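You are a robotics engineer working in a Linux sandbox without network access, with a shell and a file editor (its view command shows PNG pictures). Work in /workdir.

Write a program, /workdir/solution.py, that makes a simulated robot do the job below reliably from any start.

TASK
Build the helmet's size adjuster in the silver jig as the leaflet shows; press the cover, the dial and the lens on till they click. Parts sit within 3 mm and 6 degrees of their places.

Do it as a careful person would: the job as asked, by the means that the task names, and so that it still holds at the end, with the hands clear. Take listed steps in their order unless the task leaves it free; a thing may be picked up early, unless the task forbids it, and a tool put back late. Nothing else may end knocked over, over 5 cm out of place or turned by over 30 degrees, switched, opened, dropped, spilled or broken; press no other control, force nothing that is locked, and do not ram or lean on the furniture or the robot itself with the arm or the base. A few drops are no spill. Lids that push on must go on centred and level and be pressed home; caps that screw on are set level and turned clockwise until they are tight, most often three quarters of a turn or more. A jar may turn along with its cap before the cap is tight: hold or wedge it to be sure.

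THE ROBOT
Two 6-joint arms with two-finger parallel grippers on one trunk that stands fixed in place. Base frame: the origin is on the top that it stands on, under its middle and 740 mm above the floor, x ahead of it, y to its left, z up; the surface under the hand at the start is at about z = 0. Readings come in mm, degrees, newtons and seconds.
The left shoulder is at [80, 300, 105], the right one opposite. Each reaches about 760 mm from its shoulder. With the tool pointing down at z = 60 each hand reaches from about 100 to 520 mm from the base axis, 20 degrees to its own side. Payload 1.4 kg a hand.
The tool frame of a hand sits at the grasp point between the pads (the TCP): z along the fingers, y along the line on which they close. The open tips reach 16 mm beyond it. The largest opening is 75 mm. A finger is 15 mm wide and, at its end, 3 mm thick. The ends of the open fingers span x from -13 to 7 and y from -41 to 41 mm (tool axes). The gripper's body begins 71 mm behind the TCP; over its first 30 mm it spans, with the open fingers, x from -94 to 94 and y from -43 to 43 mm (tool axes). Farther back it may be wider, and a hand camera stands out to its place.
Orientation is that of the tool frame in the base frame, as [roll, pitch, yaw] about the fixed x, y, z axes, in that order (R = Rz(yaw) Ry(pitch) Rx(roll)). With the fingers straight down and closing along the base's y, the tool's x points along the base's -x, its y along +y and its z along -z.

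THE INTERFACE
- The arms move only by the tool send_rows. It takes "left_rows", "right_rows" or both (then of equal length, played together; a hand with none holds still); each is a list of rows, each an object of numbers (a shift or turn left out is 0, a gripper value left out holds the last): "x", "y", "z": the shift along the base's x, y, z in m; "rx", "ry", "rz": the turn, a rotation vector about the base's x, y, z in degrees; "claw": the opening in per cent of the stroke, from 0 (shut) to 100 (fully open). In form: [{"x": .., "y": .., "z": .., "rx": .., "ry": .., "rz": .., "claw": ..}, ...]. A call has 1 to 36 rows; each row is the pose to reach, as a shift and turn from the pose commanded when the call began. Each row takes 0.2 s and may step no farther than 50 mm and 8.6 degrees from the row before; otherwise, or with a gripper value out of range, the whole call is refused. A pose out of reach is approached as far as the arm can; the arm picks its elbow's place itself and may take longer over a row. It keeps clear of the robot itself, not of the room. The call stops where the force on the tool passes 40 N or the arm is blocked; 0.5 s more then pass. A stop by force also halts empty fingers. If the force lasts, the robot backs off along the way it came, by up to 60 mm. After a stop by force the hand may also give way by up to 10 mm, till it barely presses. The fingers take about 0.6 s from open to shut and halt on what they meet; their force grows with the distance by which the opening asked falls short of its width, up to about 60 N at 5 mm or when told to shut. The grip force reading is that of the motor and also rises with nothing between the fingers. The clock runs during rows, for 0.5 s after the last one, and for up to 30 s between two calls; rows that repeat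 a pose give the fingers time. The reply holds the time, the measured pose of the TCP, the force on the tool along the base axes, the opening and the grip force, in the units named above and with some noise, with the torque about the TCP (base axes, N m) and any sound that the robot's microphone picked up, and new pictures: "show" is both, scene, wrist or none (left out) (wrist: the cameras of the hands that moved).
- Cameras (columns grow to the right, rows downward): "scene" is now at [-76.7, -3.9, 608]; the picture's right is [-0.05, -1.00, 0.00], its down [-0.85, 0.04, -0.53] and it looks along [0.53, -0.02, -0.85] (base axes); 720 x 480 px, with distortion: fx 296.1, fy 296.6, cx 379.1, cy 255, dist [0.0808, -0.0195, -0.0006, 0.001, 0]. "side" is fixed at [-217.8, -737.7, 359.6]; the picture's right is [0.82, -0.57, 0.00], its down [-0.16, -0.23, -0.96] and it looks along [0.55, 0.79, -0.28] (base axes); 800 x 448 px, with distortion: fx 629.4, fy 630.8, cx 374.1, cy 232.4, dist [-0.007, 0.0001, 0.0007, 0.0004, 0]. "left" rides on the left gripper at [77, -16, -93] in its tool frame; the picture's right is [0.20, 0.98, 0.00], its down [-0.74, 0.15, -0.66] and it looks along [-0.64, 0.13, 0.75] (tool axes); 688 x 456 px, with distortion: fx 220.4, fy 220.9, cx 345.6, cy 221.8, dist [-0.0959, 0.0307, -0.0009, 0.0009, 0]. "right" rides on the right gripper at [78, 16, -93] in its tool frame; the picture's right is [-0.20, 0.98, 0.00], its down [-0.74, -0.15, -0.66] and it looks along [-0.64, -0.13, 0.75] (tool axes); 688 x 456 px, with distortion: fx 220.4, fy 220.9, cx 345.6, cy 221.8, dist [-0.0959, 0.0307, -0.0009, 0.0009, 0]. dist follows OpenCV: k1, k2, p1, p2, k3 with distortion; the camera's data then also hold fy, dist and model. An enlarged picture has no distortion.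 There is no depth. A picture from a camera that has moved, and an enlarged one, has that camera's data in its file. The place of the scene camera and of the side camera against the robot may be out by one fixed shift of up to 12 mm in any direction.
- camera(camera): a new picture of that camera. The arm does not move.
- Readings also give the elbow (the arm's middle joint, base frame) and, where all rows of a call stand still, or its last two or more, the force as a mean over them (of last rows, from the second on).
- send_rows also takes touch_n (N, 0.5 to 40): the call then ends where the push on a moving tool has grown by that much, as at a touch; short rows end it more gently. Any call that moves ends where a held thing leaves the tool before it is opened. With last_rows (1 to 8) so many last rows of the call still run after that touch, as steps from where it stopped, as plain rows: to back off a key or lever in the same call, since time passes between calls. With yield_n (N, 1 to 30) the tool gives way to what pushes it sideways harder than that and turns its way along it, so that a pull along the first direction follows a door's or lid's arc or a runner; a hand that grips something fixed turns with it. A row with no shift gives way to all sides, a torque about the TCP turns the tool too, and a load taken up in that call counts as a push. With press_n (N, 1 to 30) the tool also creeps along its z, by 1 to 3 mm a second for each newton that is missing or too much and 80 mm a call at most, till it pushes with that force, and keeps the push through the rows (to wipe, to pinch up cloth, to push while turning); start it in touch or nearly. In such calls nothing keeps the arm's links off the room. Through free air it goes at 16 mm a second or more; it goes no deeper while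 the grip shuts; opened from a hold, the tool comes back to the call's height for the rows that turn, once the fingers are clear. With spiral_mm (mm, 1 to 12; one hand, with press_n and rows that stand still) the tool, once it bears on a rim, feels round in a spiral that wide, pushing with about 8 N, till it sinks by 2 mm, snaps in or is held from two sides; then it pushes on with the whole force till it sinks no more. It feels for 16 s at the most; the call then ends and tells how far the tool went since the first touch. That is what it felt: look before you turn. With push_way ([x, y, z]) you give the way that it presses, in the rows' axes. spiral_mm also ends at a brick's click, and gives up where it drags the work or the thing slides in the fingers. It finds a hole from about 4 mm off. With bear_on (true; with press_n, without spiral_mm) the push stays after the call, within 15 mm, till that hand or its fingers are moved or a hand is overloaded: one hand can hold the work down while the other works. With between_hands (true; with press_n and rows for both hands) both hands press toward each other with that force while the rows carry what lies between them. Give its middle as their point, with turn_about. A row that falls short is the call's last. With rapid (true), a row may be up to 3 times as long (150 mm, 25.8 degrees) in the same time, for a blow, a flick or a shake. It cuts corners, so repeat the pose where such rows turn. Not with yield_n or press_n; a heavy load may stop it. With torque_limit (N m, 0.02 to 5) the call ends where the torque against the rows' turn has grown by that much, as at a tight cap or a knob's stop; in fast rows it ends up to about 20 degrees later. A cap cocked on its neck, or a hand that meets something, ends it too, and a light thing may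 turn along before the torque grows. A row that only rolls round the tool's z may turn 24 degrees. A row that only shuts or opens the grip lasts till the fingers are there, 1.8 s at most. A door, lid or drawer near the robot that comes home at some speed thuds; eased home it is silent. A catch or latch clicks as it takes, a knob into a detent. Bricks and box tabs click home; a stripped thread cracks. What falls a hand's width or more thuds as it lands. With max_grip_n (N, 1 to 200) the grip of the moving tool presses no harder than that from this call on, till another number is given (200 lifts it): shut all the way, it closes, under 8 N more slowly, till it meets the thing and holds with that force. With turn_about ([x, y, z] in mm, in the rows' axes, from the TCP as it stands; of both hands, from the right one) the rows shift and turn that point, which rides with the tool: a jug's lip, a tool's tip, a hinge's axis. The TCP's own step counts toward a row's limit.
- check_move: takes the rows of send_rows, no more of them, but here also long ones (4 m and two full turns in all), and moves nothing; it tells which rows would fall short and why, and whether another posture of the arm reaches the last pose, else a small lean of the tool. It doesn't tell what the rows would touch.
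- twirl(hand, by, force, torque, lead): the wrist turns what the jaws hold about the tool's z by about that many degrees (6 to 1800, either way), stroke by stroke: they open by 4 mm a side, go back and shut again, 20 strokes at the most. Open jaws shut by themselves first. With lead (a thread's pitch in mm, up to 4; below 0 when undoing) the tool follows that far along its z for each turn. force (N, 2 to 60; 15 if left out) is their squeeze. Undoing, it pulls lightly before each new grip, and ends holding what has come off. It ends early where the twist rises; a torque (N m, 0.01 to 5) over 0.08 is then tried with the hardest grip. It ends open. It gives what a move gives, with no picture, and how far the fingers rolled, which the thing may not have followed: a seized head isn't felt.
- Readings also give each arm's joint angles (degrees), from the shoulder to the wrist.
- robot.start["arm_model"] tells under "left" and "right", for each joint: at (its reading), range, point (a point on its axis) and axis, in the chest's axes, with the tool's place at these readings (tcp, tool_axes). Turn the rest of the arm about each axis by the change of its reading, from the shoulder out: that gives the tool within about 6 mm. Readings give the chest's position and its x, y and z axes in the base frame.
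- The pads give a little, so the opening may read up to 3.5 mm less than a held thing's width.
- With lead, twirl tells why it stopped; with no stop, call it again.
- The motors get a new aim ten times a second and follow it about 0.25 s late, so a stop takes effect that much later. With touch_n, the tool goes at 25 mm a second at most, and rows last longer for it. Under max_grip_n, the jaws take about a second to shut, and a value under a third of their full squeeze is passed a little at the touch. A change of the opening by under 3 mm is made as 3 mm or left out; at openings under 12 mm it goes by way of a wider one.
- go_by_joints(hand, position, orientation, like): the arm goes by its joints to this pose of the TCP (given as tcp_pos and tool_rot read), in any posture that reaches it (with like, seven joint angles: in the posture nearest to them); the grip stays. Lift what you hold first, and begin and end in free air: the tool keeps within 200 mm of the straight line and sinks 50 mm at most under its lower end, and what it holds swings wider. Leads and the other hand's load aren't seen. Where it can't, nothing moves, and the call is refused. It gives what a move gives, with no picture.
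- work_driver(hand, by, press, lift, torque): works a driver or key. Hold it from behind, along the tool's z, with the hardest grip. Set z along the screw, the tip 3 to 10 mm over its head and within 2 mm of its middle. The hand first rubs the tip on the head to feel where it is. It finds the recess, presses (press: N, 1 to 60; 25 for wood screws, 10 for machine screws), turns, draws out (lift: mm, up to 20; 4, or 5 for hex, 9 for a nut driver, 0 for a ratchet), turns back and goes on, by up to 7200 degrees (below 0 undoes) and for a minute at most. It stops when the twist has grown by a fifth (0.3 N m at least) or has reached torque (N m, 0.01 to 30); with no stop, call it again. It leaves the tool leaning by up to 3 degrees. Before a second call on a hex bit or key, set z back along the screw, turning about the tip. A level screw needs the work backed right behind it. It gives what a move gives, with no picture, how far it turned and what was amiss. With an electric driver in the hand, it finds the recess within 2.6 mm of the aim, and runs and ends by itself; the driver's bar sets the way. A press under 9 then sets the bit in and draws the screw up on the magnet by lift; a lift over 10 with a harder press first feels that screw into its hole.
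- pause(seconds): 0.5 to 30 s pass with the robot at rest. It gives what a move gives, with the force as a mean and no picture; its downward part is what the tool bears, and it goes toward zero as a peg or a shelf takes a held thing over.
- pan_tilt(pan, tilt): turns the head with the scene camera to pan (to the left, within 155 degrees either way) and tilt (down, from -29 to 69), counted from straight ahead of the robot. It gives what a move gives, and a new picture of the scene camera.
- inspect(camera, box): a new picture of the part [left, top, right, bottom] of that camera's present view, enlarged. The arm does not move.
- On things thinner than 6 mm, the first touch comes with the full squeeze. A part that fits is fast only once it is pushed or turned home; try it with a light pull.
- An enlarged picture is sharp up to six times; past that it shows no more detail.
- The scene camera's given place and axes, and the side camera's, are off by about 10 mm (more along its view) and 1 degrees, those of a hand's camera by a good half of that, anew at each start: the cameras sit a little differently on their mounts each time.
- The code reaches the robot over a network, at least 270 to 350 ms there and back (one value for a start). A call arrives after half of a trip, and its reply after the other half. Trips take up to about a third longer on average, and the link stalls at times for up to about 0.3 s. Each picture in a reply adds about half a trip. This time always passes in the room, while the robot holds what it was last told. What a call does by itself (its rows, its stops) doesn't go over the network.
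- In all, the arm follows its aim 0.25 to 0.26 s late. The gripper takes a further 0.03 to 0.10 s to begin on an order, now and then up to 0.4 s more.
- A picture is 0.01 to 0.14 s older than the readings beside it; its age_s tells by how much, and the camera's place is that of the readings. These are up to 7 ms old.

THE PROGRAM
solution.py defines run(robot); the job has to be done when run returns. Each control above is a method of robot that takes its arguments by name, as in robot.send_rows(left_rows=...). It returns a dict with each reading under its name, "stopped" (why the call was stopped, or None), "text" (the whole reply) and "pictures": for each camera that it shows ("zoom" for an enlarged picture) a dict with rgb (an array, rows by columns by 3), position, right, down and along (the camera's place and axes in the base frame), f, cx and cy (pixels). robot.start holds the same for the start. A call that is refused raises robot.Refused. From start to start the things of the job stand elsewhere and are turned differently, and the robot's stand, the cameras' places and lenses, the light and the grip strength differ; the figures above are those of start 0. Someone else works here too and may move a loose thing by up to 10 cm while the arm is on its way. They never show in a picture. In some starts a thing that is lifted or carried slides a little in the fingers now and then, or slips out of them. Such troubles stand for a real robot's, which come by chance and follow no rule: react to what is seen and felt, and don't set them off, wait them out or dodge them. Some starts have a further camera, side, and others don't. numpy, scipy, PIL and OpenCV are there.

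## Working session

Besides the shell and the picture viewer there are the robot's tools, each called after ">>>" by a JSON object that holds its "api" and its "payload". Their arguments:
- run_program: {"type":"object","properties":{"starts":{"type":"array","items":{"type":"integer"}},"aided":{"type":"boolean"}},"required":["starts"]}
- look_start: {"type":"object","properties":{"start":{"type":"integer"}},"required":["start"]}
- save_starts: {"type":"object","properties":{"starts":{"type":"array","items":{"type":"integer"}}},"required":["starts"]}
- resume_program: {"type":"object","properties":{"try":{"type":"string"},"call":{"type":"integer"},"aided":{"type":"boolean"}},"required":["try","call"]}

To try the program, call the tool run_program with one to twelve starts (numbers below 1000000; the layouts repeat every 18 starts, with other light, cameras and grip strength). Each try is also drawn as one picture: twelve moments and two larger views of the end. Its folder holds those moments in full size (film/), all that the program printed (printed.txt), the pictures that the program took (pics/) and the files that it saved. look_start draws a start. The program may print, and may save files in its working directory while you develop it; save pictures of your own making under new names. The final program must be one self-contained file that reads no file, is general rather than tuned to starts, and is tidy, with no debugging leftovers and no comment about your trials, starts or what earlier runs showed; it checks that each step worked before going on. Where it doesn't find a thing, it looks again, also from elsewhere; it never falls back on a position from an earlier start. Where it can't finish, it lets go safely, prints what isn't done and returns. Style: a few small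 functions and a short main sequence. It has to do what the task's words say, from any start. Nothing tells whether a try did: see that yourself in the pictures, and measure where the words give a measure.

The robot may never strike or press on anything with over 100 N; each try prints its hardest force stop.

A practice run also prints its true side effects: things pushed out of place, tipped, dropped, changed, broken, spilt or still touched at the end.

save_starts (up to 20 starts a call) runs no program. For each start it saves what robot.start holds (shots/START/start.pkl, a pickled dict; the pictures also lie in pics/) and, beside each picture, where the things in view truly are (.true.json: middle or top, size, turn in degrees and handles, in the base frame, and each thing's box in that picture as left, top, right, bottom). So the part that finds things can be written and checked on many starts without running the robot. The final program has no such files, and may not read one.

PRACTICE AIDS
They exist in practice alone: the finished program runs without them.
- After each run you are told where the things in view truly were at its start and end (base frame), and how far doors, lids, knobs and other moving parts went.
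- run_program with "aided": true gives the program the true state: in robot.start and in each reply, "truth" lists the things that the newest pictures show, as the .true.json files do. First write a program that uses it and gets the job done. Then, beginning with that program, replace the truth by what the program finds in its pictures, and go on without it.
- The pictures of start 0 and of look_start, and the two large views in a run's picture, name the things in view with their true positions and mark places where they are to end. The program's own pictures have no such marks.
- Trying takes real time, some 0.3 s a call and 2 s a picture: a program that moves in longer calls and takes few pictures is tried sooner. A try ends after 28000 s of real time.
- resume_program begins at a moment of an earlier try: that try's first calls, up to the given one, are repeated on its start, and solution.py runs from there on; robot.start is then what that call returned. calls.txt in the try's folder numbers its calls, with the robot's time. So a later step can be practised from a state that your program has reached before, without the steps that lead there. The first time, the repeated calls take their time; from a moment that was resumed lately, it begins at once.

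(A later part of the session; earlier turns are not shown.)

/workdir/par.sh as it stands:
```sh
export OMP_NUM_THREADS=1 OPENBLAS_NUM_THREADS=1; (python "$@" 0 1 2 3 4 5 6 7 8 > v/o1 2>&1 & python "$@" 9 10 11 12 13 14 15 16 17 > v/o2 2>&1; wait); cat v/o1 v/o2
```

```bash
cd /workdir && bash par.sh t4.py; bash par.sh t7.py | sed -e 's/ c[0-9] l0 r[0-9]*//g; s/ c1[0-9] l0 r[0-9]*//g'
```

```text
0 lea 4.9 jig 5.4 tra 5.5 tra 5.1 hou 1.9 ban 2.7 ban 2.0 pin 2.8 cov 4.1 rin 7.1 spa 2.1 dia 6.2 boa 7.3 len 5.2 v1 17s
1 lea 5.1 jig 5.7 tra 6.0 tra 5.4 hou 4.0 ban 3.0 ban 2.9 pin 3.1 cov 4.9 rin 8.3 spa 1.5 dia 6.8 boa 5.6 len 5.2 v1 17s
2 lea 5.2 jig 5.8 tra 2.7 tra 6.0 hou 3.5 ban 2.5 ban 0.7 [e8 z22 t17/0] pin 2.3 cov 1.4 rin 8.1 spa 2.0 dia 5.9 boa 5.0 len 5.0 v2 21s
3 lea 5.6 jig 5.7 tra 4.9 tra 5.4 hou 3.4 ban 2.7 ban 2.7 pin 2.3 cov 4.7 rin 6.3 spa 2.0 dia 6.1 boa 4.7 len 5.7 v1 17s
4 lea 5.6 jig 5.1 tra 3.8 tra 4.0 hou 2.8 ban 2.2 [e7 z3 t6/2] ban 2.0 pin 1.3 cov 5.1 rin 3.3 spa 2.2 dia 5.9 boa 6.8 len 5.4 v1 18s
5 lea 4.7 jig 5.6 tra 4.8 tra 5.9 hou 3.5 ban 2.7 [e2 z4 t1/0] ban 1.1 pin 2.0 cov 4.2 rin 4.0 spa 1.1 dia 5.1 boa 6.6 len 5.2 v1 17s
6 lea 5.5 jig 5.8 tra 4.9 tra 6.2 hou 3.1 ban 2.2 ban 1.3 pin 2.4 cov 3.8 rin 8.1 spa 2.7 dia 5.1 boa 5.8 len 4.7 v2 20s
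7 lea 5.3 jig 5.5 tra 4.3 tra 5.6 hou 3.4 ban 2.2 ban 1.8 pin 1.5 cov 4.8 rin 8.6 spa 1.5 dia 5.4 boa 8.2 len 5.8 v1 16s
8 lea 4.8 jig 5.5 tra 4.1 tra 5.6 hou 3.6 ban 2.1 ban 1.7 pin 1.9 cov 5.2 rin 8.9 spa 1.4 dia 5.1 boa 8.0 len 5.0 v1 16s
9 lea 5.4 jig 5.5 tra 5.3 tra 5.2 hou 3.3 ban 1.7 ban 1.9 pin 1.9 cov 4.9 rin 3.1 spa 1.9 dia 5.4 boa 5.6 len 5.2 v1 16s
10 lea 5.6 jig 5.1 tra 4.1 tra 4.1 hou 3.9 ban 2.9 ban 1.3 pin 2.3 cov 6.1 rin 3.5 spa 2.4 dia 6.1 boa 8.0 len 4.8 v1 17s
11 lea 5.4 jig 5.3 tra 5.8 tra 4.9 hou 3.7 ban 2.7 ban 2.3 pin 0.9 cov 5.6 rin 5.5 spa 2.2 dia 5.6 boa 7.4 len 5.6 v2 22s
12 lea 4.9 jig 5.8 tra 6.0 tra 5.3 hou 3.7 ban 2.4 [e3 z6 t2/0] ban 2.4 pin 1.7 cov 4.8 rin 2.4 spa 1.7 dia 5.8 boa 6.8 len 6.4 v1 17s
13 lea 5.5 jig 5.2 tra 5.2 tra 4.2 hou 2.8 ban 2.2 ban 2.1 pin 3.1 cov 5.2 rin 3.4 spa 2.0 dia 1.3 boa 7.1 len 4.9 v1 17s
14 lea 4.5 jig 5.4 tra 5.4 tra 5.9 hou 2.8 ban 2.4 ban 2.2 pin 2.2 cov 4.6 rin 3.4 spa 1.3 dia 5.2 boa 6.7 len 6.2 v1 20s
15 lea 2.7 jig 5.2 tra 5.8 tra 5.2 hou 3.4 ban 1.8 ban 1.4 pin 2.7 cov 5.2 rin 2.6 spa 1.7 dia 5.3 boa 8.0 len 5.6 v1 16s
16 lea 5.7 jig 5.3 tra 5.5 tra 5.3 hou 3.5 ban 3.4 ban 2.1 pin 1.9 cov 4.8 rin 7.2 spa 2.5 dia 6.0 boa 4.4 len 5.5 v1 16s
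17 lea 5.4 jig 5.6 tra 6.0 tra 5.9 hou 3.2 ban 2.2 ban 1.6 pin 2.1 cov 2.1 rin 5.3 spa 1.8 dia 6.4 boa 6.5 len 4.7 v1 18s
0 hou:l c24 l0 r2 | ban:l c5 l1 r10 | ban:r c39 l53 r6>l16 | pin:l | cov:l c67 l24 r4 ->(220,0 l24) | cov:r | rin:r c6 l2 r5 | spa:r c18 l3 r2 | dia:r | boa:r | len:r c16 l8 r5>l8 minroom 22 7s
1 hou:l c18 l8 r6>l8 | ban:l c32 l1 r7 ->(190,30 l0) | ban:l | ban:l c16 l7 r10>l8 | pin:r | cov:l c66 l24 r6 ->(220,60 l24) | cov:l | rin:r c8 l3 r5 | spa:r c13 l3 r3 | dia:r | boa:r | len:r minroom 24 8s
2 hou:l | ban:l c33 l0 r8 ->(280,330 l0) | ban:l | ban:l c39 l17 r6 ->(190,30 l0) | ban:r | pin:r | cov:l | rin:r c12 l4 r4 | spa:r c18 l2 r3 | dia:l | boa:l | len:l minroom 23 7s
3 pin:l ->(250,120 l0) | hou:l c17 l8 r6>l8 | ban:l c6 l1 r10 | ban:l c6 l1 r10 | pin:l | cov:l c6 l1 r6 | rin:r c14 l5 r4 | spa:r | dia:r | boa:l | len:r minroom 24 4s
4 hou:l | ban:l c5 l6 r7 | ban:l c7 l4 r11 | pin:l c3 l1 r5 | cov:l c148 l24 r-8 ->(340,120 l24) | cov:l | rin:r c3 l4 r5 | spa:r c13 l2 r3 | dia:l | boa:r | len:r minroom 18 5s
5 hou:l | ban:l c19 l9 r13>l8 | ban:l c10 l1 r11 | pin:l | cov:l c3 l1 r7 | rin:r c24 l7 r7>l16 | spa:r c13 l3 r4 | dia:r | boa:r | len:r minroom 23 3s
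6 hou:l c15 l8 r4>l8 | ban:l c13 l15 r10 | ban:l c9 l12 r8 | pin:l | cov:r c65 l24 r5 ->(130,60 l24) | cov:l | rin:r c15 l4 r4 | spa:r c22 l0 r3 | dia:l | boa:l | len:l minroom 22 4s
7 pin:l ->(250,120 l0) | hou:l | ban:l c5 l3 r12 | ban:r c78 l37 r13 ->(190,90 l32) | ban:l | pin:l | cov:l | rin:r c14 l4 r4 | spa:r c19 l4 r3 | dia:l c65 l24 r5 ->(220,0 l24) | dia:l | boa:r | len:l minroom 23 13s
8 hou:r | ban:l c16 l4 r14>l8 | ban:l c28 l19 r15>l16 | pin:r | cov:r | rin:r c6 l3 r5 | spa:r c8 l1 r4 | dia:r | boa:r | len:r minroom 22 2s
9 hou:l | ban:l c49 l3 r10 ->(250,150 l8) | ban:l | ban:l c45 l5 r14 ->(190,90 l8) | ban:r | pin:r | cov:r | rin:r c5 l2 r4 | spa:r | dia:r | boa:r | len:r minroom 22 7s
10 hou:l | ban:l c35 l14 r5 ->(340,60 l0) | ban:l | ban:l c6 l1 r9 | pin:r c4 l1 r13 | cov:r c35 l16 r3>l16 | rin:r c3 l2 r5 | spa:r c12 l2 r3 | dia:r | boa:r | len:r minroom 24 5s
11 hou:l c137 l16 r-11>l16 | ban:l c18 l5 r4 | ban:r c16 l8 r9>l8 | the pinion is out of reach minroom 23 1s
12 hou:l | ban:r c19 l6 r14>l8 | ban:l c16 l7 r12>l8 | pin:r | cov:l c62 l15 r5 ->(280,210 l16) | cov:l | rin:r | spa:r | dia:r | boa:r | len:r minroom 22 5s
13 hou:l | ban:l c63 l24 r7 ->(160,120 l24) | ban:r | ban:l c32 l3 r5 ->(160,120 l0) | ban:r | pin:r | cov:r | rin:r c1 l2 r4 | spa:r c8 l2 r3 | dia:r | boa:r | len:r minroom 22 7s
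14 hou:r | ban:r c8 l6 r14 | ban:l c33 l5 r10 ->(250,60 l0) | ban:r | pin:r | cov:r c27 l16 r5>l16 | rin:r c4 l3 r4 | spa:r c9 l2 r3 | dia:r | boa:r | len:r minroom 23 6s
15 hou:l | ban:r c66 l27 r10 ->(130,-90 l24) | ban:l | ban:r c6 l4 r15 | pin:r | cov:l | rin:r c7 l3 r4 | spa:r c12 l2 r3 | dia:r | boa:r | len:l minroom 23 5s
16 hou:r c86 l40 r6 ->(190,60 l38) | hou:l | ban:l c8 l8 r17 | ban:l c9 l2 r10 | pin:r c34 l16 r8>l16 | cov:l c4 l1 r5 | rin:r | spa:r c8 l2 r4 | dia:r | boa:r | len:r minroom 17 4s
17 hou:r | pin:r ->(250,-120 l0) | ban:l c7 l2 r11 | the right band is out of reach minroom 24 2s
```

```bash
cd /workdir && wc -l src/*.py && cat src/d_arm.py
```

```text
   94 src/a_geom.py
  261 src/b_vision.py
  190 src/c_shapes.py
  219 src/d_arm.py
   45 src/dev0.py
   78 src/devlog.py
  186 src/e_find.py
  165 src/f_plan.py
  477 src/g_job.py
   51 src/kin0.py
 1766 total


# ---------------------------------------------------------------- the arms

FLIP = np.diag([-1.0, 1.0, -1.0])
WRIST_TO_TCP = np.array([44.0, 0.0, 166.3])
UPPER_ARM, FOREARM, FOREARM_BEND = 264.0, 252.2, 13.8
JOINT_RANGE = np.array([(-145, -85, 31.5, -87, -85, -117), (145, 115, 172, 87, 85, 117)])
FINGERTIP = np.array([0.0, 0.0, 16.0])


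class Trouble(Exception):
    """A step did not work out."""


def downward(yaw=0.0, tilt=0.0):
    """The tool pointing down; tilt leans the fingers away from the hand's camera."""
    return rot("z", yaw) @ rot("y", -tilt) @ FLIP


class Camera:
    def __init__(self, robot, name):
        self.robot, self.name = robot, name
        self.lens = robot.start["pictures"][name]

    @staticmethod
    def pose_of(picture):
        axes = Rotation.from_matrix(np.c_[picture["right"], picture["down"], picture["along"]])
        return pose(axes.as_matrix(), picture["position"])

    def enlarge(self, points):
        """A picture of the part of the view that holds these points, given in the camera's frame."""
        lens, size = self.lens, np.array(self.lens["rgb"].shape[1::-1])
        flat = np.clip(points[:, :2] / np.maximum(points[:, 2:], 1), -1.6, 1.6)
        K = np.array([[lens["f"], 0, lens["cx"]], [0, lens["fy"], lens["cy"]], [0, 0, 1]])
        pixels = cv2.projectPoints(np.c_[flat, np.ones(len(flat))], np.zeros(3), np.zeros(3), K,
                                   np.array(lens["dist"]))[0][:, 0].clip(0, size)
        extent = size * np.clip((np.ptp(pixels, axis=0) / size).max(), 1 / 6, 1)
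        corner = np.clip((pixels.min(axis=0) + pixels.max(axis=0) - extent) / 2, 0, size - extent)
        box = [int(v) for v in np.r_[corner, corner + extent]]
        return self.robot.inspect(camera=self.name, box=box)["pictures"]["zoom"]

    def panorama(self):
        """One sharp picture of the whole bench, pieced together from enlarged ones that are brought to one exposure."""
        f, left, top, width, height = 950.0, -1.02, -0.44, 0.68, 0.48
        rgb = np.zeros((int(2 * height * f), int(3 * width * f), 3), np.float32)
        for u, v in itertools.product(left + width * np.array([1, 0, 2]), (top + height, top)):
            tile = self.enlarge(np.array(rect(u - 0.02, u + width + 0.02, v - 0.01, v + height + 0.01, 1)))
            k = f / tile["f"]
            shift = np.array([[k, 0, -left * f - k * tile["cx"]], [0, k, -top * f - k * tile["cy"]]])
            piece = cv2.warpAffine(tile["rgb"], shift, rgb.shape[1::-1], flags=cv2.INTER_CUBIC) + np.float32(1)
            covered = cv2.warpAffine(np.ones_like(tile["rgb"][..., 0]), shift, rgb.shape[1::-1])
            covered = cv2.erode(covered, np.ones((7, 7), np.uint8)) > 0
            shared = covered & (rgb[..., 0] > 0)
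            gain = np.median(rgb[shared] / piece[shared], axis=0) if shared.any() else 1
            rgb[covered & ~shared] = gain * piece[covered & ~shared]
        return View({"rgb": rgb, "f": f, "cx": -left * f, "cy": -top * f}, self.pose_of(tile))


class Arm:
    """One arm. Its poses are where the hand truly is: the readings, corrected by what its camera has seen."""

    def __init__(self, robot, side):
        self.robot, self.side, self.sign = robot, side, 1 if side == "left" else -1
        self.shoulder = np.array([60.0, 300.0 * self.sign, 105.0])
        self.camera = Camera(robot, side)
        self.reply, self.error = robot.start, np.zeros(6)
        self.clicked = self.oriented = False
        self.mount = inv(self.reading()) @ Camera.pose_of(self.camera.lens)

    def posture(self, T):
        """Swing, radius and height of the wrist, and pitch, lean and roll of the hand, for a tool pose."""
        x, y, z = apply(T, -WRIST_TO_TCP) - self.shoulder
        swing = math.degrees(math.atan2(y, x))
        M = rot("z", -swing) @ T[:3, :3] @ FLIP
        angles = math.atan2(M[0, 2], M[2, 2]), math.asin(np.clip(-M[1, 2], -1, 1)), math.atan2(M[1, 0], M[1, 1])
        return np.r_[swing, math.hypot(x, y), z, np.degrees(angles)]

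    def tool(self, posture):
        swing, radius, height, pitch, lean, roll = posture
        R = rot("z", swing) @ rot("y", pitch) @ rot("x", lean) @ rot("z", roll) @ FLIP
        return pose(R, self.shoulder + rot("z", swing) @ [radius, 0, height] + R @ WRIST_TO_TCP)

    def joints(self, T):
        """The six joint angles for a tool pose, with the wrist's radius and the hand's pitch."""
        swing, radius, height, pitch, lean, roll = self.posture(T) - self.error
        u, v = radius - 20 + 74 * math.sin(math.radians(pitch)), height + 74 * math.cos(math.radians(pitch))
        span = min(max(math.hypot(u, v), 50), UPPER_ARM + FOREARM - 1)
        shoulder = math.degrees(math.atan2(u, v) - math.acos((UPPER_ARM ** 2 + span ** 2 - FOREARM ** 2)
                                                             / (2 * UPPER_ARM * span)))
        elbow = FOREARM_BEND + math.degrees(math.acos((span ** 2 - UPPER_ARM ** 2 - FOREARM ** 2)
                                                      / (2 * UPPER_ARM * FOREARM)))
        return np.array([swing, shoulder, elbow, pitch + 180 - shoulder - elbow, lean, roll]), radius, pitch

    def slack(self, *poses):
        """How far, in degrees, the arm stays from its joints' limits and its own foot; below 0 out of reach."""
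        slacks = []
        for joints, radius, pitch in map(self.joints, poses):
            least_radius = max(155 + 2.1 * pitch, 205 + 0.6 * pitch - 1.4 * abs(joints[5]))
            slacks += [*(joints - JOINT_RANGE[0]), *(JOINT_RANGE[1] - joints), (radius - least_radius) / 3]
        return min(slacks)

    def bones(self, T):
        """Shoulder, elbow, both wrist joints and the back of the gripper, for a tool pose."""
        (swing, shoulder, *_), _, pitch = self.joints(T)
        turn, wrist = rot("z", swing), apply(T, -WRIST_TO_TCP)
        root = self.shoulder + turn @ (20, 0, 0)
        return np.array([root, root + turn @ rot("y", shoulder) @ (0, 0, UPPER_ARM),
                         wrist + turn @ rot("y", pitch) @ (0, 0, 74), wrist, apply(T, (-44, 0, -110))])

    def bulk(self):
        """The room that the arm takes up now."""
        s, T = Shape(), self.pose()
        bones = self.bones(T)
        for a, b, r in zip(bones, bones[1:], (30, 46, 46, 46)):
            s.beam(a, b, r)
        s.solid(apply(T, rect(-25, 25, -60, 60, 35) + rect(-110, 110, -70, 70, -70) + rect(-110, 110, -70, 70, -120)))
        return s

    def reading(self):
        angles = self.reply[self.side + "_tool_rot"]
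        return pose(Rotation.from_euler("xyz", angles, degrees=True).as_matrix(), self.reply[self.side + "_tcp_pos"])

    def pose(self):
        return self.tool(self.posture(self.reading()) + self.error)

    def opening(self):
        return self.reply[self.side + "_opening"]

    def load(self):
        """How hard the hand bears down."""
        return self.reply[self.side + "_ft_force"][2]

    def correct(self, seen, known):
        """Take in that a thing whose pose is known was seen at another pose."""
        self.error = self.posture(known @ inv(seen) @ self.pose()) - self.posture(self.reading())

    def look(self, points, screens=()):
        T = self.pose()
        picture = self.camera.enlarge(apply(inv(T @ self.mount), points))
        return View(picture, T @ self.mount, [(finger_shape(self.opening()), T, 0.7), *screens])

    def calibrate(self):
        """Find how the camera sits on the hand, from a picture of the open fingers."""
        picture = self.camera.enlarge(apply(inv(self.mount), around([(0, -40, 0), (0, 40, 0)], 25)))
        T, share = locate(finger_shape(self.opening()), View(picture, self.mount), np.eye(4), 25,
                          (7, 7, 7, 0.6, 0.6, 0.6))
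        log("  calibrate", self.side, "%.2f" % share, gap(np.eye(4), T))  #DEV
        if share < 0.7:
            raise Trouble(f"the {self.side} hand's fingers don't show clearly")
        self.mount = inv(T) @ self.mount

    def lifted(self, T, height, radius=math.inf):
        """T raised to at least this height, and drawn in to this radius, or as far as the arm's reach asks for."""
        posture = self.posture(raised(T, max(0, height - T[2, 3])))
        posture[1] = min(posture[1], radius)
        while self.slack(self.tool(posture)) < 2 and posture[1] > 250:
            posture[1] -= 5
        return self.tool(posture)

    def between(self, A, B, pace=1.0):
        """Tool poses from A to B, a row apart."""
        a, b = self.posture(A), self.posture(B)
        probes = [self.tool(a + (b - a) * k / 8) for k in range(9)]
        steps = np.array([gap(P, Q) for P, Q in zip(probes, probes[1:])]).reshape(-1, 2, 3)
        n = math.ceil(8 * (np.linalg.norm(steps, axis=2) / (40 * pace, 7.5)).max() - 1e-4)
        return [self.tool(a + (b - a) * k / n) for k in range(1, n + 1)]

    def send(self, steps, opening=None, **options):
        """Play rows, given as steps from the present pose. Returns why they were stopped, if they were."""
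        claw = {} if opening is None else {"claw": float(np.clip(opening / 0.755, 0, 100))}
        rows = [dict(zip(("x", "y", "z", "rx", "ry", "rz"), map(float, np.r_[s[:3] / 1000, s[3:]])), **claw)
                for s in steps]
        try:
            self.reply = self.robot.send_rows(**{self.side + "_rows": rows}, **options)
        except self.robot.Refused as refusal:
            raise Trouble(f"a move was refused ({refusal})")
        self.clicked |= "heard: snap" in self.reply["text"]
        return self.reply["stopped"]

    def follow(self, poses, opening=None, **options):
        aims, start = [self.tool(self.posture(T) - self.error) for T in poses], self.reading()
        for k in range(0, len(aims), 35):
            chunk = aims[k:k + 35]
            if self.send([gap(start, T) for T in chunk + chunk[-1:]], opening, **options):
                raise Trouble(f"the {self.side} arm was stopped ({self.reply['stopped']})")
            start = chunk[-1]

    def move(self, T, pace=0.4):
        self.follow(self.between(self.pose(), T, pace))

    def settle(self, T, within, height, turn=0.8, tries=7):
        """Go to T and correct till the fingertips are within so many mm of their place, or bear on something."""
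        if self.slack(T) < 0.5:
            raise Trouble(f"the {self.side} arm doesn't reach far enough")
        for _ in range(tries):
            now = self.pose()
            miss = np.r_[apply(T, FINGERTIP) - apply(now, FINGERTIP), gap(now, T)[3:]]
            level = norm(miss[3:5]) < 1.0 and abs(miss[5]) < turn
            if level and norm(miss[:2]) < within and abs(miss[2]) < height or self.load() > 6 and miss[2] < 0:
                return
            self.move(moved(now, miss[:3]) if level else T)

    def press(self, force, rows=8):
        self.send([np.zeros(6)] * rows, press_n=force, push_way=[0, 0, -1])

    def wring(self, centre, force):
        """Turn to and fro about the upright through a point, while pressing."""
        turns = [pose(rot("z", a), centre - rot("z", a) @ centre) for a in (5, 10, 13, 7, 0, -7, -13, -10, -5, 0)]
        self.follow([turn @ self.pose() for turn in turns], press_n=force, push_way=[0, 0, -1])

    def ease(self):
        """Take back a push, till the hand barely presses."""
        for _ in range(6):
            if self.load() > 2.5:
                self.send([np.r_[0, 0, 0.7 * self.load() * k, 0, 0, 0] for k in (0.5, 1, 1)])

    def grip(self, opening):
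        self.send([np.zeros(6)] * 3, opening)
```

```bash
cd /workdir && cat src/f_plan.py
```

```text
# ---------------------------------------------------------------- choosing grasps, places and routes

GAP = 11.0       # the open fingers are this much wider than a part
REGRASP = 30.0   # the cost of setting a part down to take it anew; costs are about degrees of tilt


@functools.cache
def hand_points(shut, opening):
    """Points on the fingers, all along their stroke, and on the gripper's body; and the room that each needs."""
    profile = [(5.6, 16), (0, 16), (-5.2, 16), (-10.7, 10.4), (-16, 4.8), (-27, -7), (-38, -20), (-50, -32),
               (5.6, 8), (5.6, 0), (5.6, -10), (5.6, -30), (5.6, -52), (-8, 3), (-14, -10)]
    fingers = [(x, k * y, z) for x, z in profile for k in (-1, 1)
               for y in np.linspace(shut / 2 + 1, opening / 2 + np.interp(-z, (-16, 10.7, 53), (2.8, 7.6, 25.2)), 3)]
    body = list(itertools.product((-94, -47, 0, 47, 94), (-43, 0, 43), (-71, -105)))
    return np.array(fingers + body), np.r_[np.zeros(len(fingers)), np.full(len(body), 8.0)]


def grasp_of(part, yaw, tilt):
    """The tool's pose in the frame of a part."""
    R, lift = downward(yaw, tilt), 5.5 * abs(math.sin(math.radians(tilt)))
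    x, z, _ = part.grip
    return pose(R, (x, 0, z + lift) - R @ FINGERTIP)


def lean_of(T):
    """How far a tool pose leans from pointing straight down."""
    return 180 - tilt_of(T)


def strain(arm, T, *others):
    """How awkward a tool pose is for an arm, which also has to reach the other poses."""
    slack = arm.slack(T, *others)
    if slack < 2.5:
        return math.inf
    _, radius, _, _, _, roll = arm.posture(T)
    return max(0, 10 - slack) + 0.02 * abs(roll) + 0.02 * abs(radius - 300)


class Planner:
    def __init__(self, arms, things):
        self.arms, self.things = arms, things

    def others(self, part, loose=False):
        return [thing for thing in self.things if thing is not part and thing.pose is not None
                and (not loose or isinstance(thing, Part) and not thing.fitted)]

    def room(self, arm, T, part, opening, load=()):
        """How near the arm and a load (points, tool frame) come to anything but the part, and to what."""
        points, margins = hand_points(part.grip[2] if part else 0, opening)
        bones = arm.bones(T)
        limbs = np.linspace(bones[1:-1], bones[2:], 4).reshape(-1, 3)
        points = np.vstack([apply(T, np.vstack([points, *load])) + (0, 0, 3), limbs])
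        margins = np.r_[margins, np.zeros(len(points) - len(margins) - len(limbs)), np.full(len(limbs), 50)]
        gaps = [((thing.distance(points) - margins).min(), thing) for thing in self.others(part)]
        return min(gaps + [((points[:, 2] - margins).min(), None)], key=FIRST)

    def crowding(self, arm, T, part):
        """The cost of a tight fit for the open hand, and the loose part to be moved first, if there is one."""
        room, thing = self.room(arm, T, part, part.grip[2] + GAP)
        if room < 0.5 and thing in self.others(part, loose=True):
            return 25, thing
        return 7 * max(0, 4 - room) if room > -15 else math.inf, None

    def in_the_way(self, part, T, margin):
        """A loose part that would come within margin of this one, on its way up from T."""
        points = np.vstack([apply(raised(T, height), part.shape.points[::4]) for height in (5, 10, 15)])
        return next((thing for thing in self.others(part, loose=True) if thing.distance(points).min() < margin), None)

    def seating(self, arm, part, hold, jig):
        """Cost and pose for putting a part, held in this way, into the jig; and the part in the way of the hand."""
        goals = [jig @ part.seat @ upright((0, 0, 0), turn) for turn in part.turns]
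        lean = lean_of(goals[0] @ inv(hold))
        costs = [(strain(arm, T, raised(T, part.entry + 22)), goal) for goal in goals for T in [goal @ inv(hold)]]
        cost, goal = min(costs, key=FIRST)
        if lean > 21 or cost == math.inf:
            return math.inf, None, None
        crowding, blocker = self.crowding(arm, goal @ inv(hold), part)
        return (cost + lean + crowding if crowding < 28 else math.inf), goal, blocker

    def grasps(self, part, jig, toppled=False):
        """Every arm and kind of grasp for a part, with the cost of what follows the pick."""
        tilts = (0, 8, -8, 16, -16, 24, -24, 32, 40) if not toppled else (52, -52)
        for arm, yaw, tilt in itertools.product(self.arms, (0,) if len(part.turns) > 1 else (0, 180), tilts):
            grasp = grasp_of(part, yaw, tilt)
            cost, _, blocker = self.seating(arm, part, inv(grasp), jig)
            yield (arm, grasp, cost, blocker) if cost < REGRASP + abs(tilt) + 25 * bool(blocker) else (arm, grasp, REGRASP + abs(tilt), None)

    def best_pick(self, part, place, grasps):
        """Cost, arm, grasp and the part in the way, for the best way to take a part that lies at a place."""
        options, best = [], (math.inf, None, None, None)
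        for (arm, grasp, later, blocker), turn in itertools.product(grasps, part.turns):
            grasp = upright((0, 0, 0), turn) @ grasp
            T = place @ grasp
            cost = later + 0.3 * lean_of(T) + strain(arm, T, backed(T, 40), raised(T, 22))
            cost += sum(25 for other, tried in part.attempts if other is arm and norm(gap(tried, T)) < 25)
            options.append((cost, arm, grasp, blocker))
        for cost, arm, grasp, blocker in sorted(options, key=FIRST):
            if cost < best[0]:
                crowding, neighbour = self.crowding(arm, place @ grasp, part)
                best = min(best, (cost + crowding, arm, grasp, neighbour or blocker), key=FIRST)
        return best

    def pick(self, part, jig):
        """The best arm and grasp for a part, and the part that has to be moved first, if any."""
        cost, *choice = self.best_pick(part, part.pose, list(self.grasps(part, jig, tilt_of(part.pose) > 70)))
        if cost == math.inf:
            raise Trouble(f"the {part.name} is out of reach")
        self.cost = cost  #DEV
        return choice

    def spot(self, arm, part, hold, jig):
        """A free place on the bench for a part held in this way, from which it can well be taken to the jig."""
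        grasps = [grasp for grasp in self.grasps(part, jig) if grasp[2] < REGRASP]
        excess = max(0, lean_of(inv(hold)) - 38)
        lean = rot(unit(np.cross(inv(hold)[:3, 2], (0, 0, -1))), min(excess, 20))
        here, outline, options = arm.pose()[:2, 3], part.shape.points[::5], []
        for x, y in itertools.product(range(130, 470, 30), range(-420, 421, 30)):
            if min(thing.distance(np.array([(x, y, 2.0)])).min() for thing in self.others(part)) > 32:
                for yaw in range(0, 360, 20):
                    goal = upright((x, y, 0), yaw) @ pose(lean, (0, 0, -(outline @ lean[2]).min()))
                    cost = strain(arm, goal @ inv(hold), raised(goal @ inv(hold), 40))
                    options.append((cost + 0.02 * norm(here - (x, y)) + 0.02 * norm(jig[:2, 3] - (x, y)), yaw, goal))
        best, onward = (math.inf, None), {}
        for cost, yaw, goal in sorted(options, key=FIRST):
            if cost >= best[0]:
                break
            key = (*goal[:2, 3], 0 if part.round else yaw)
            if key not in onward:
                room = min(thing.distance(apply(goal, outline) + (0, 0, 1)).min() for thing in self.others(part))
                onward[key] = 0.5 * max(0, 35 - room) + 10 * max(0, 15 - room)
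                if cost + onward[key] < best[0]:
                    onward[key] += min(60, self.best_pick(part, upright((*goal[:2, 3], 0), yaw), grasps)[0])
            if cost + onward[key] < best[0]:
                cost += onward[key] + self.crowding(arm, raised(goal @ inv(hold), 2), part)[0]
                best = min(best, (cost, goal), key=FIRST)
        if best[1] is None:
            raise Trouble(f"there is no free place for the {part.name}")
        return best[1]

    def lookouts(self, arm, place):
        """Tool poses from which the hand's camera looks down on a place, the handiest first."""
        options = [(strain(arm, T) + 0.1 * back, T) for yaw in range(0, 360, 30) for back in range(0, 250, 60)
                   for T in [pose(downward(yaw), place * (1, 1, 0) + rot("z", yaw) @ (-back, 0, 95))]]
        for cost, T in sorted(options, key=FIRST):
            if cost < math.inf and self.room(arm, T, None, 75)[0] > 30:
                yield T

    def route(self, arm, goal, part=None, hold=None):
        """Tool poses up, across and down to the goal, as low as is safe."""
        load = [] if hold is None else [apply(hold, part.shape.points[::12])]
        start, best = arm.pose(), (-math.inf, None)
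        for drawn_in, height in itertools.product((math.inf, 300, 220), (55, 80, 105, 135)):
            ends = [arm.lifted(T, height, drawn_in) for T in (start, goal)]
            ways = [arm.lifted(start, height), *ends, arm.lifted(goal, height)]
            across = [T for A, B in zip(ways, ways[1:]) for T in arm.between(A, B)]
            room = min([self.room(arm, T, part if load else None, 50, load)[0] if arm.slack(T) > 0 else -50
                        for T in across], default=math.inf)
            if room > best[0]:
                best = room, arm.between(start, ways[0], 0.6) + across + arm.between(ways[-1], goal, 0.6)
            if room > 22:
                break
        self.route_room = best[0]  #DEV
        return best[1]
```

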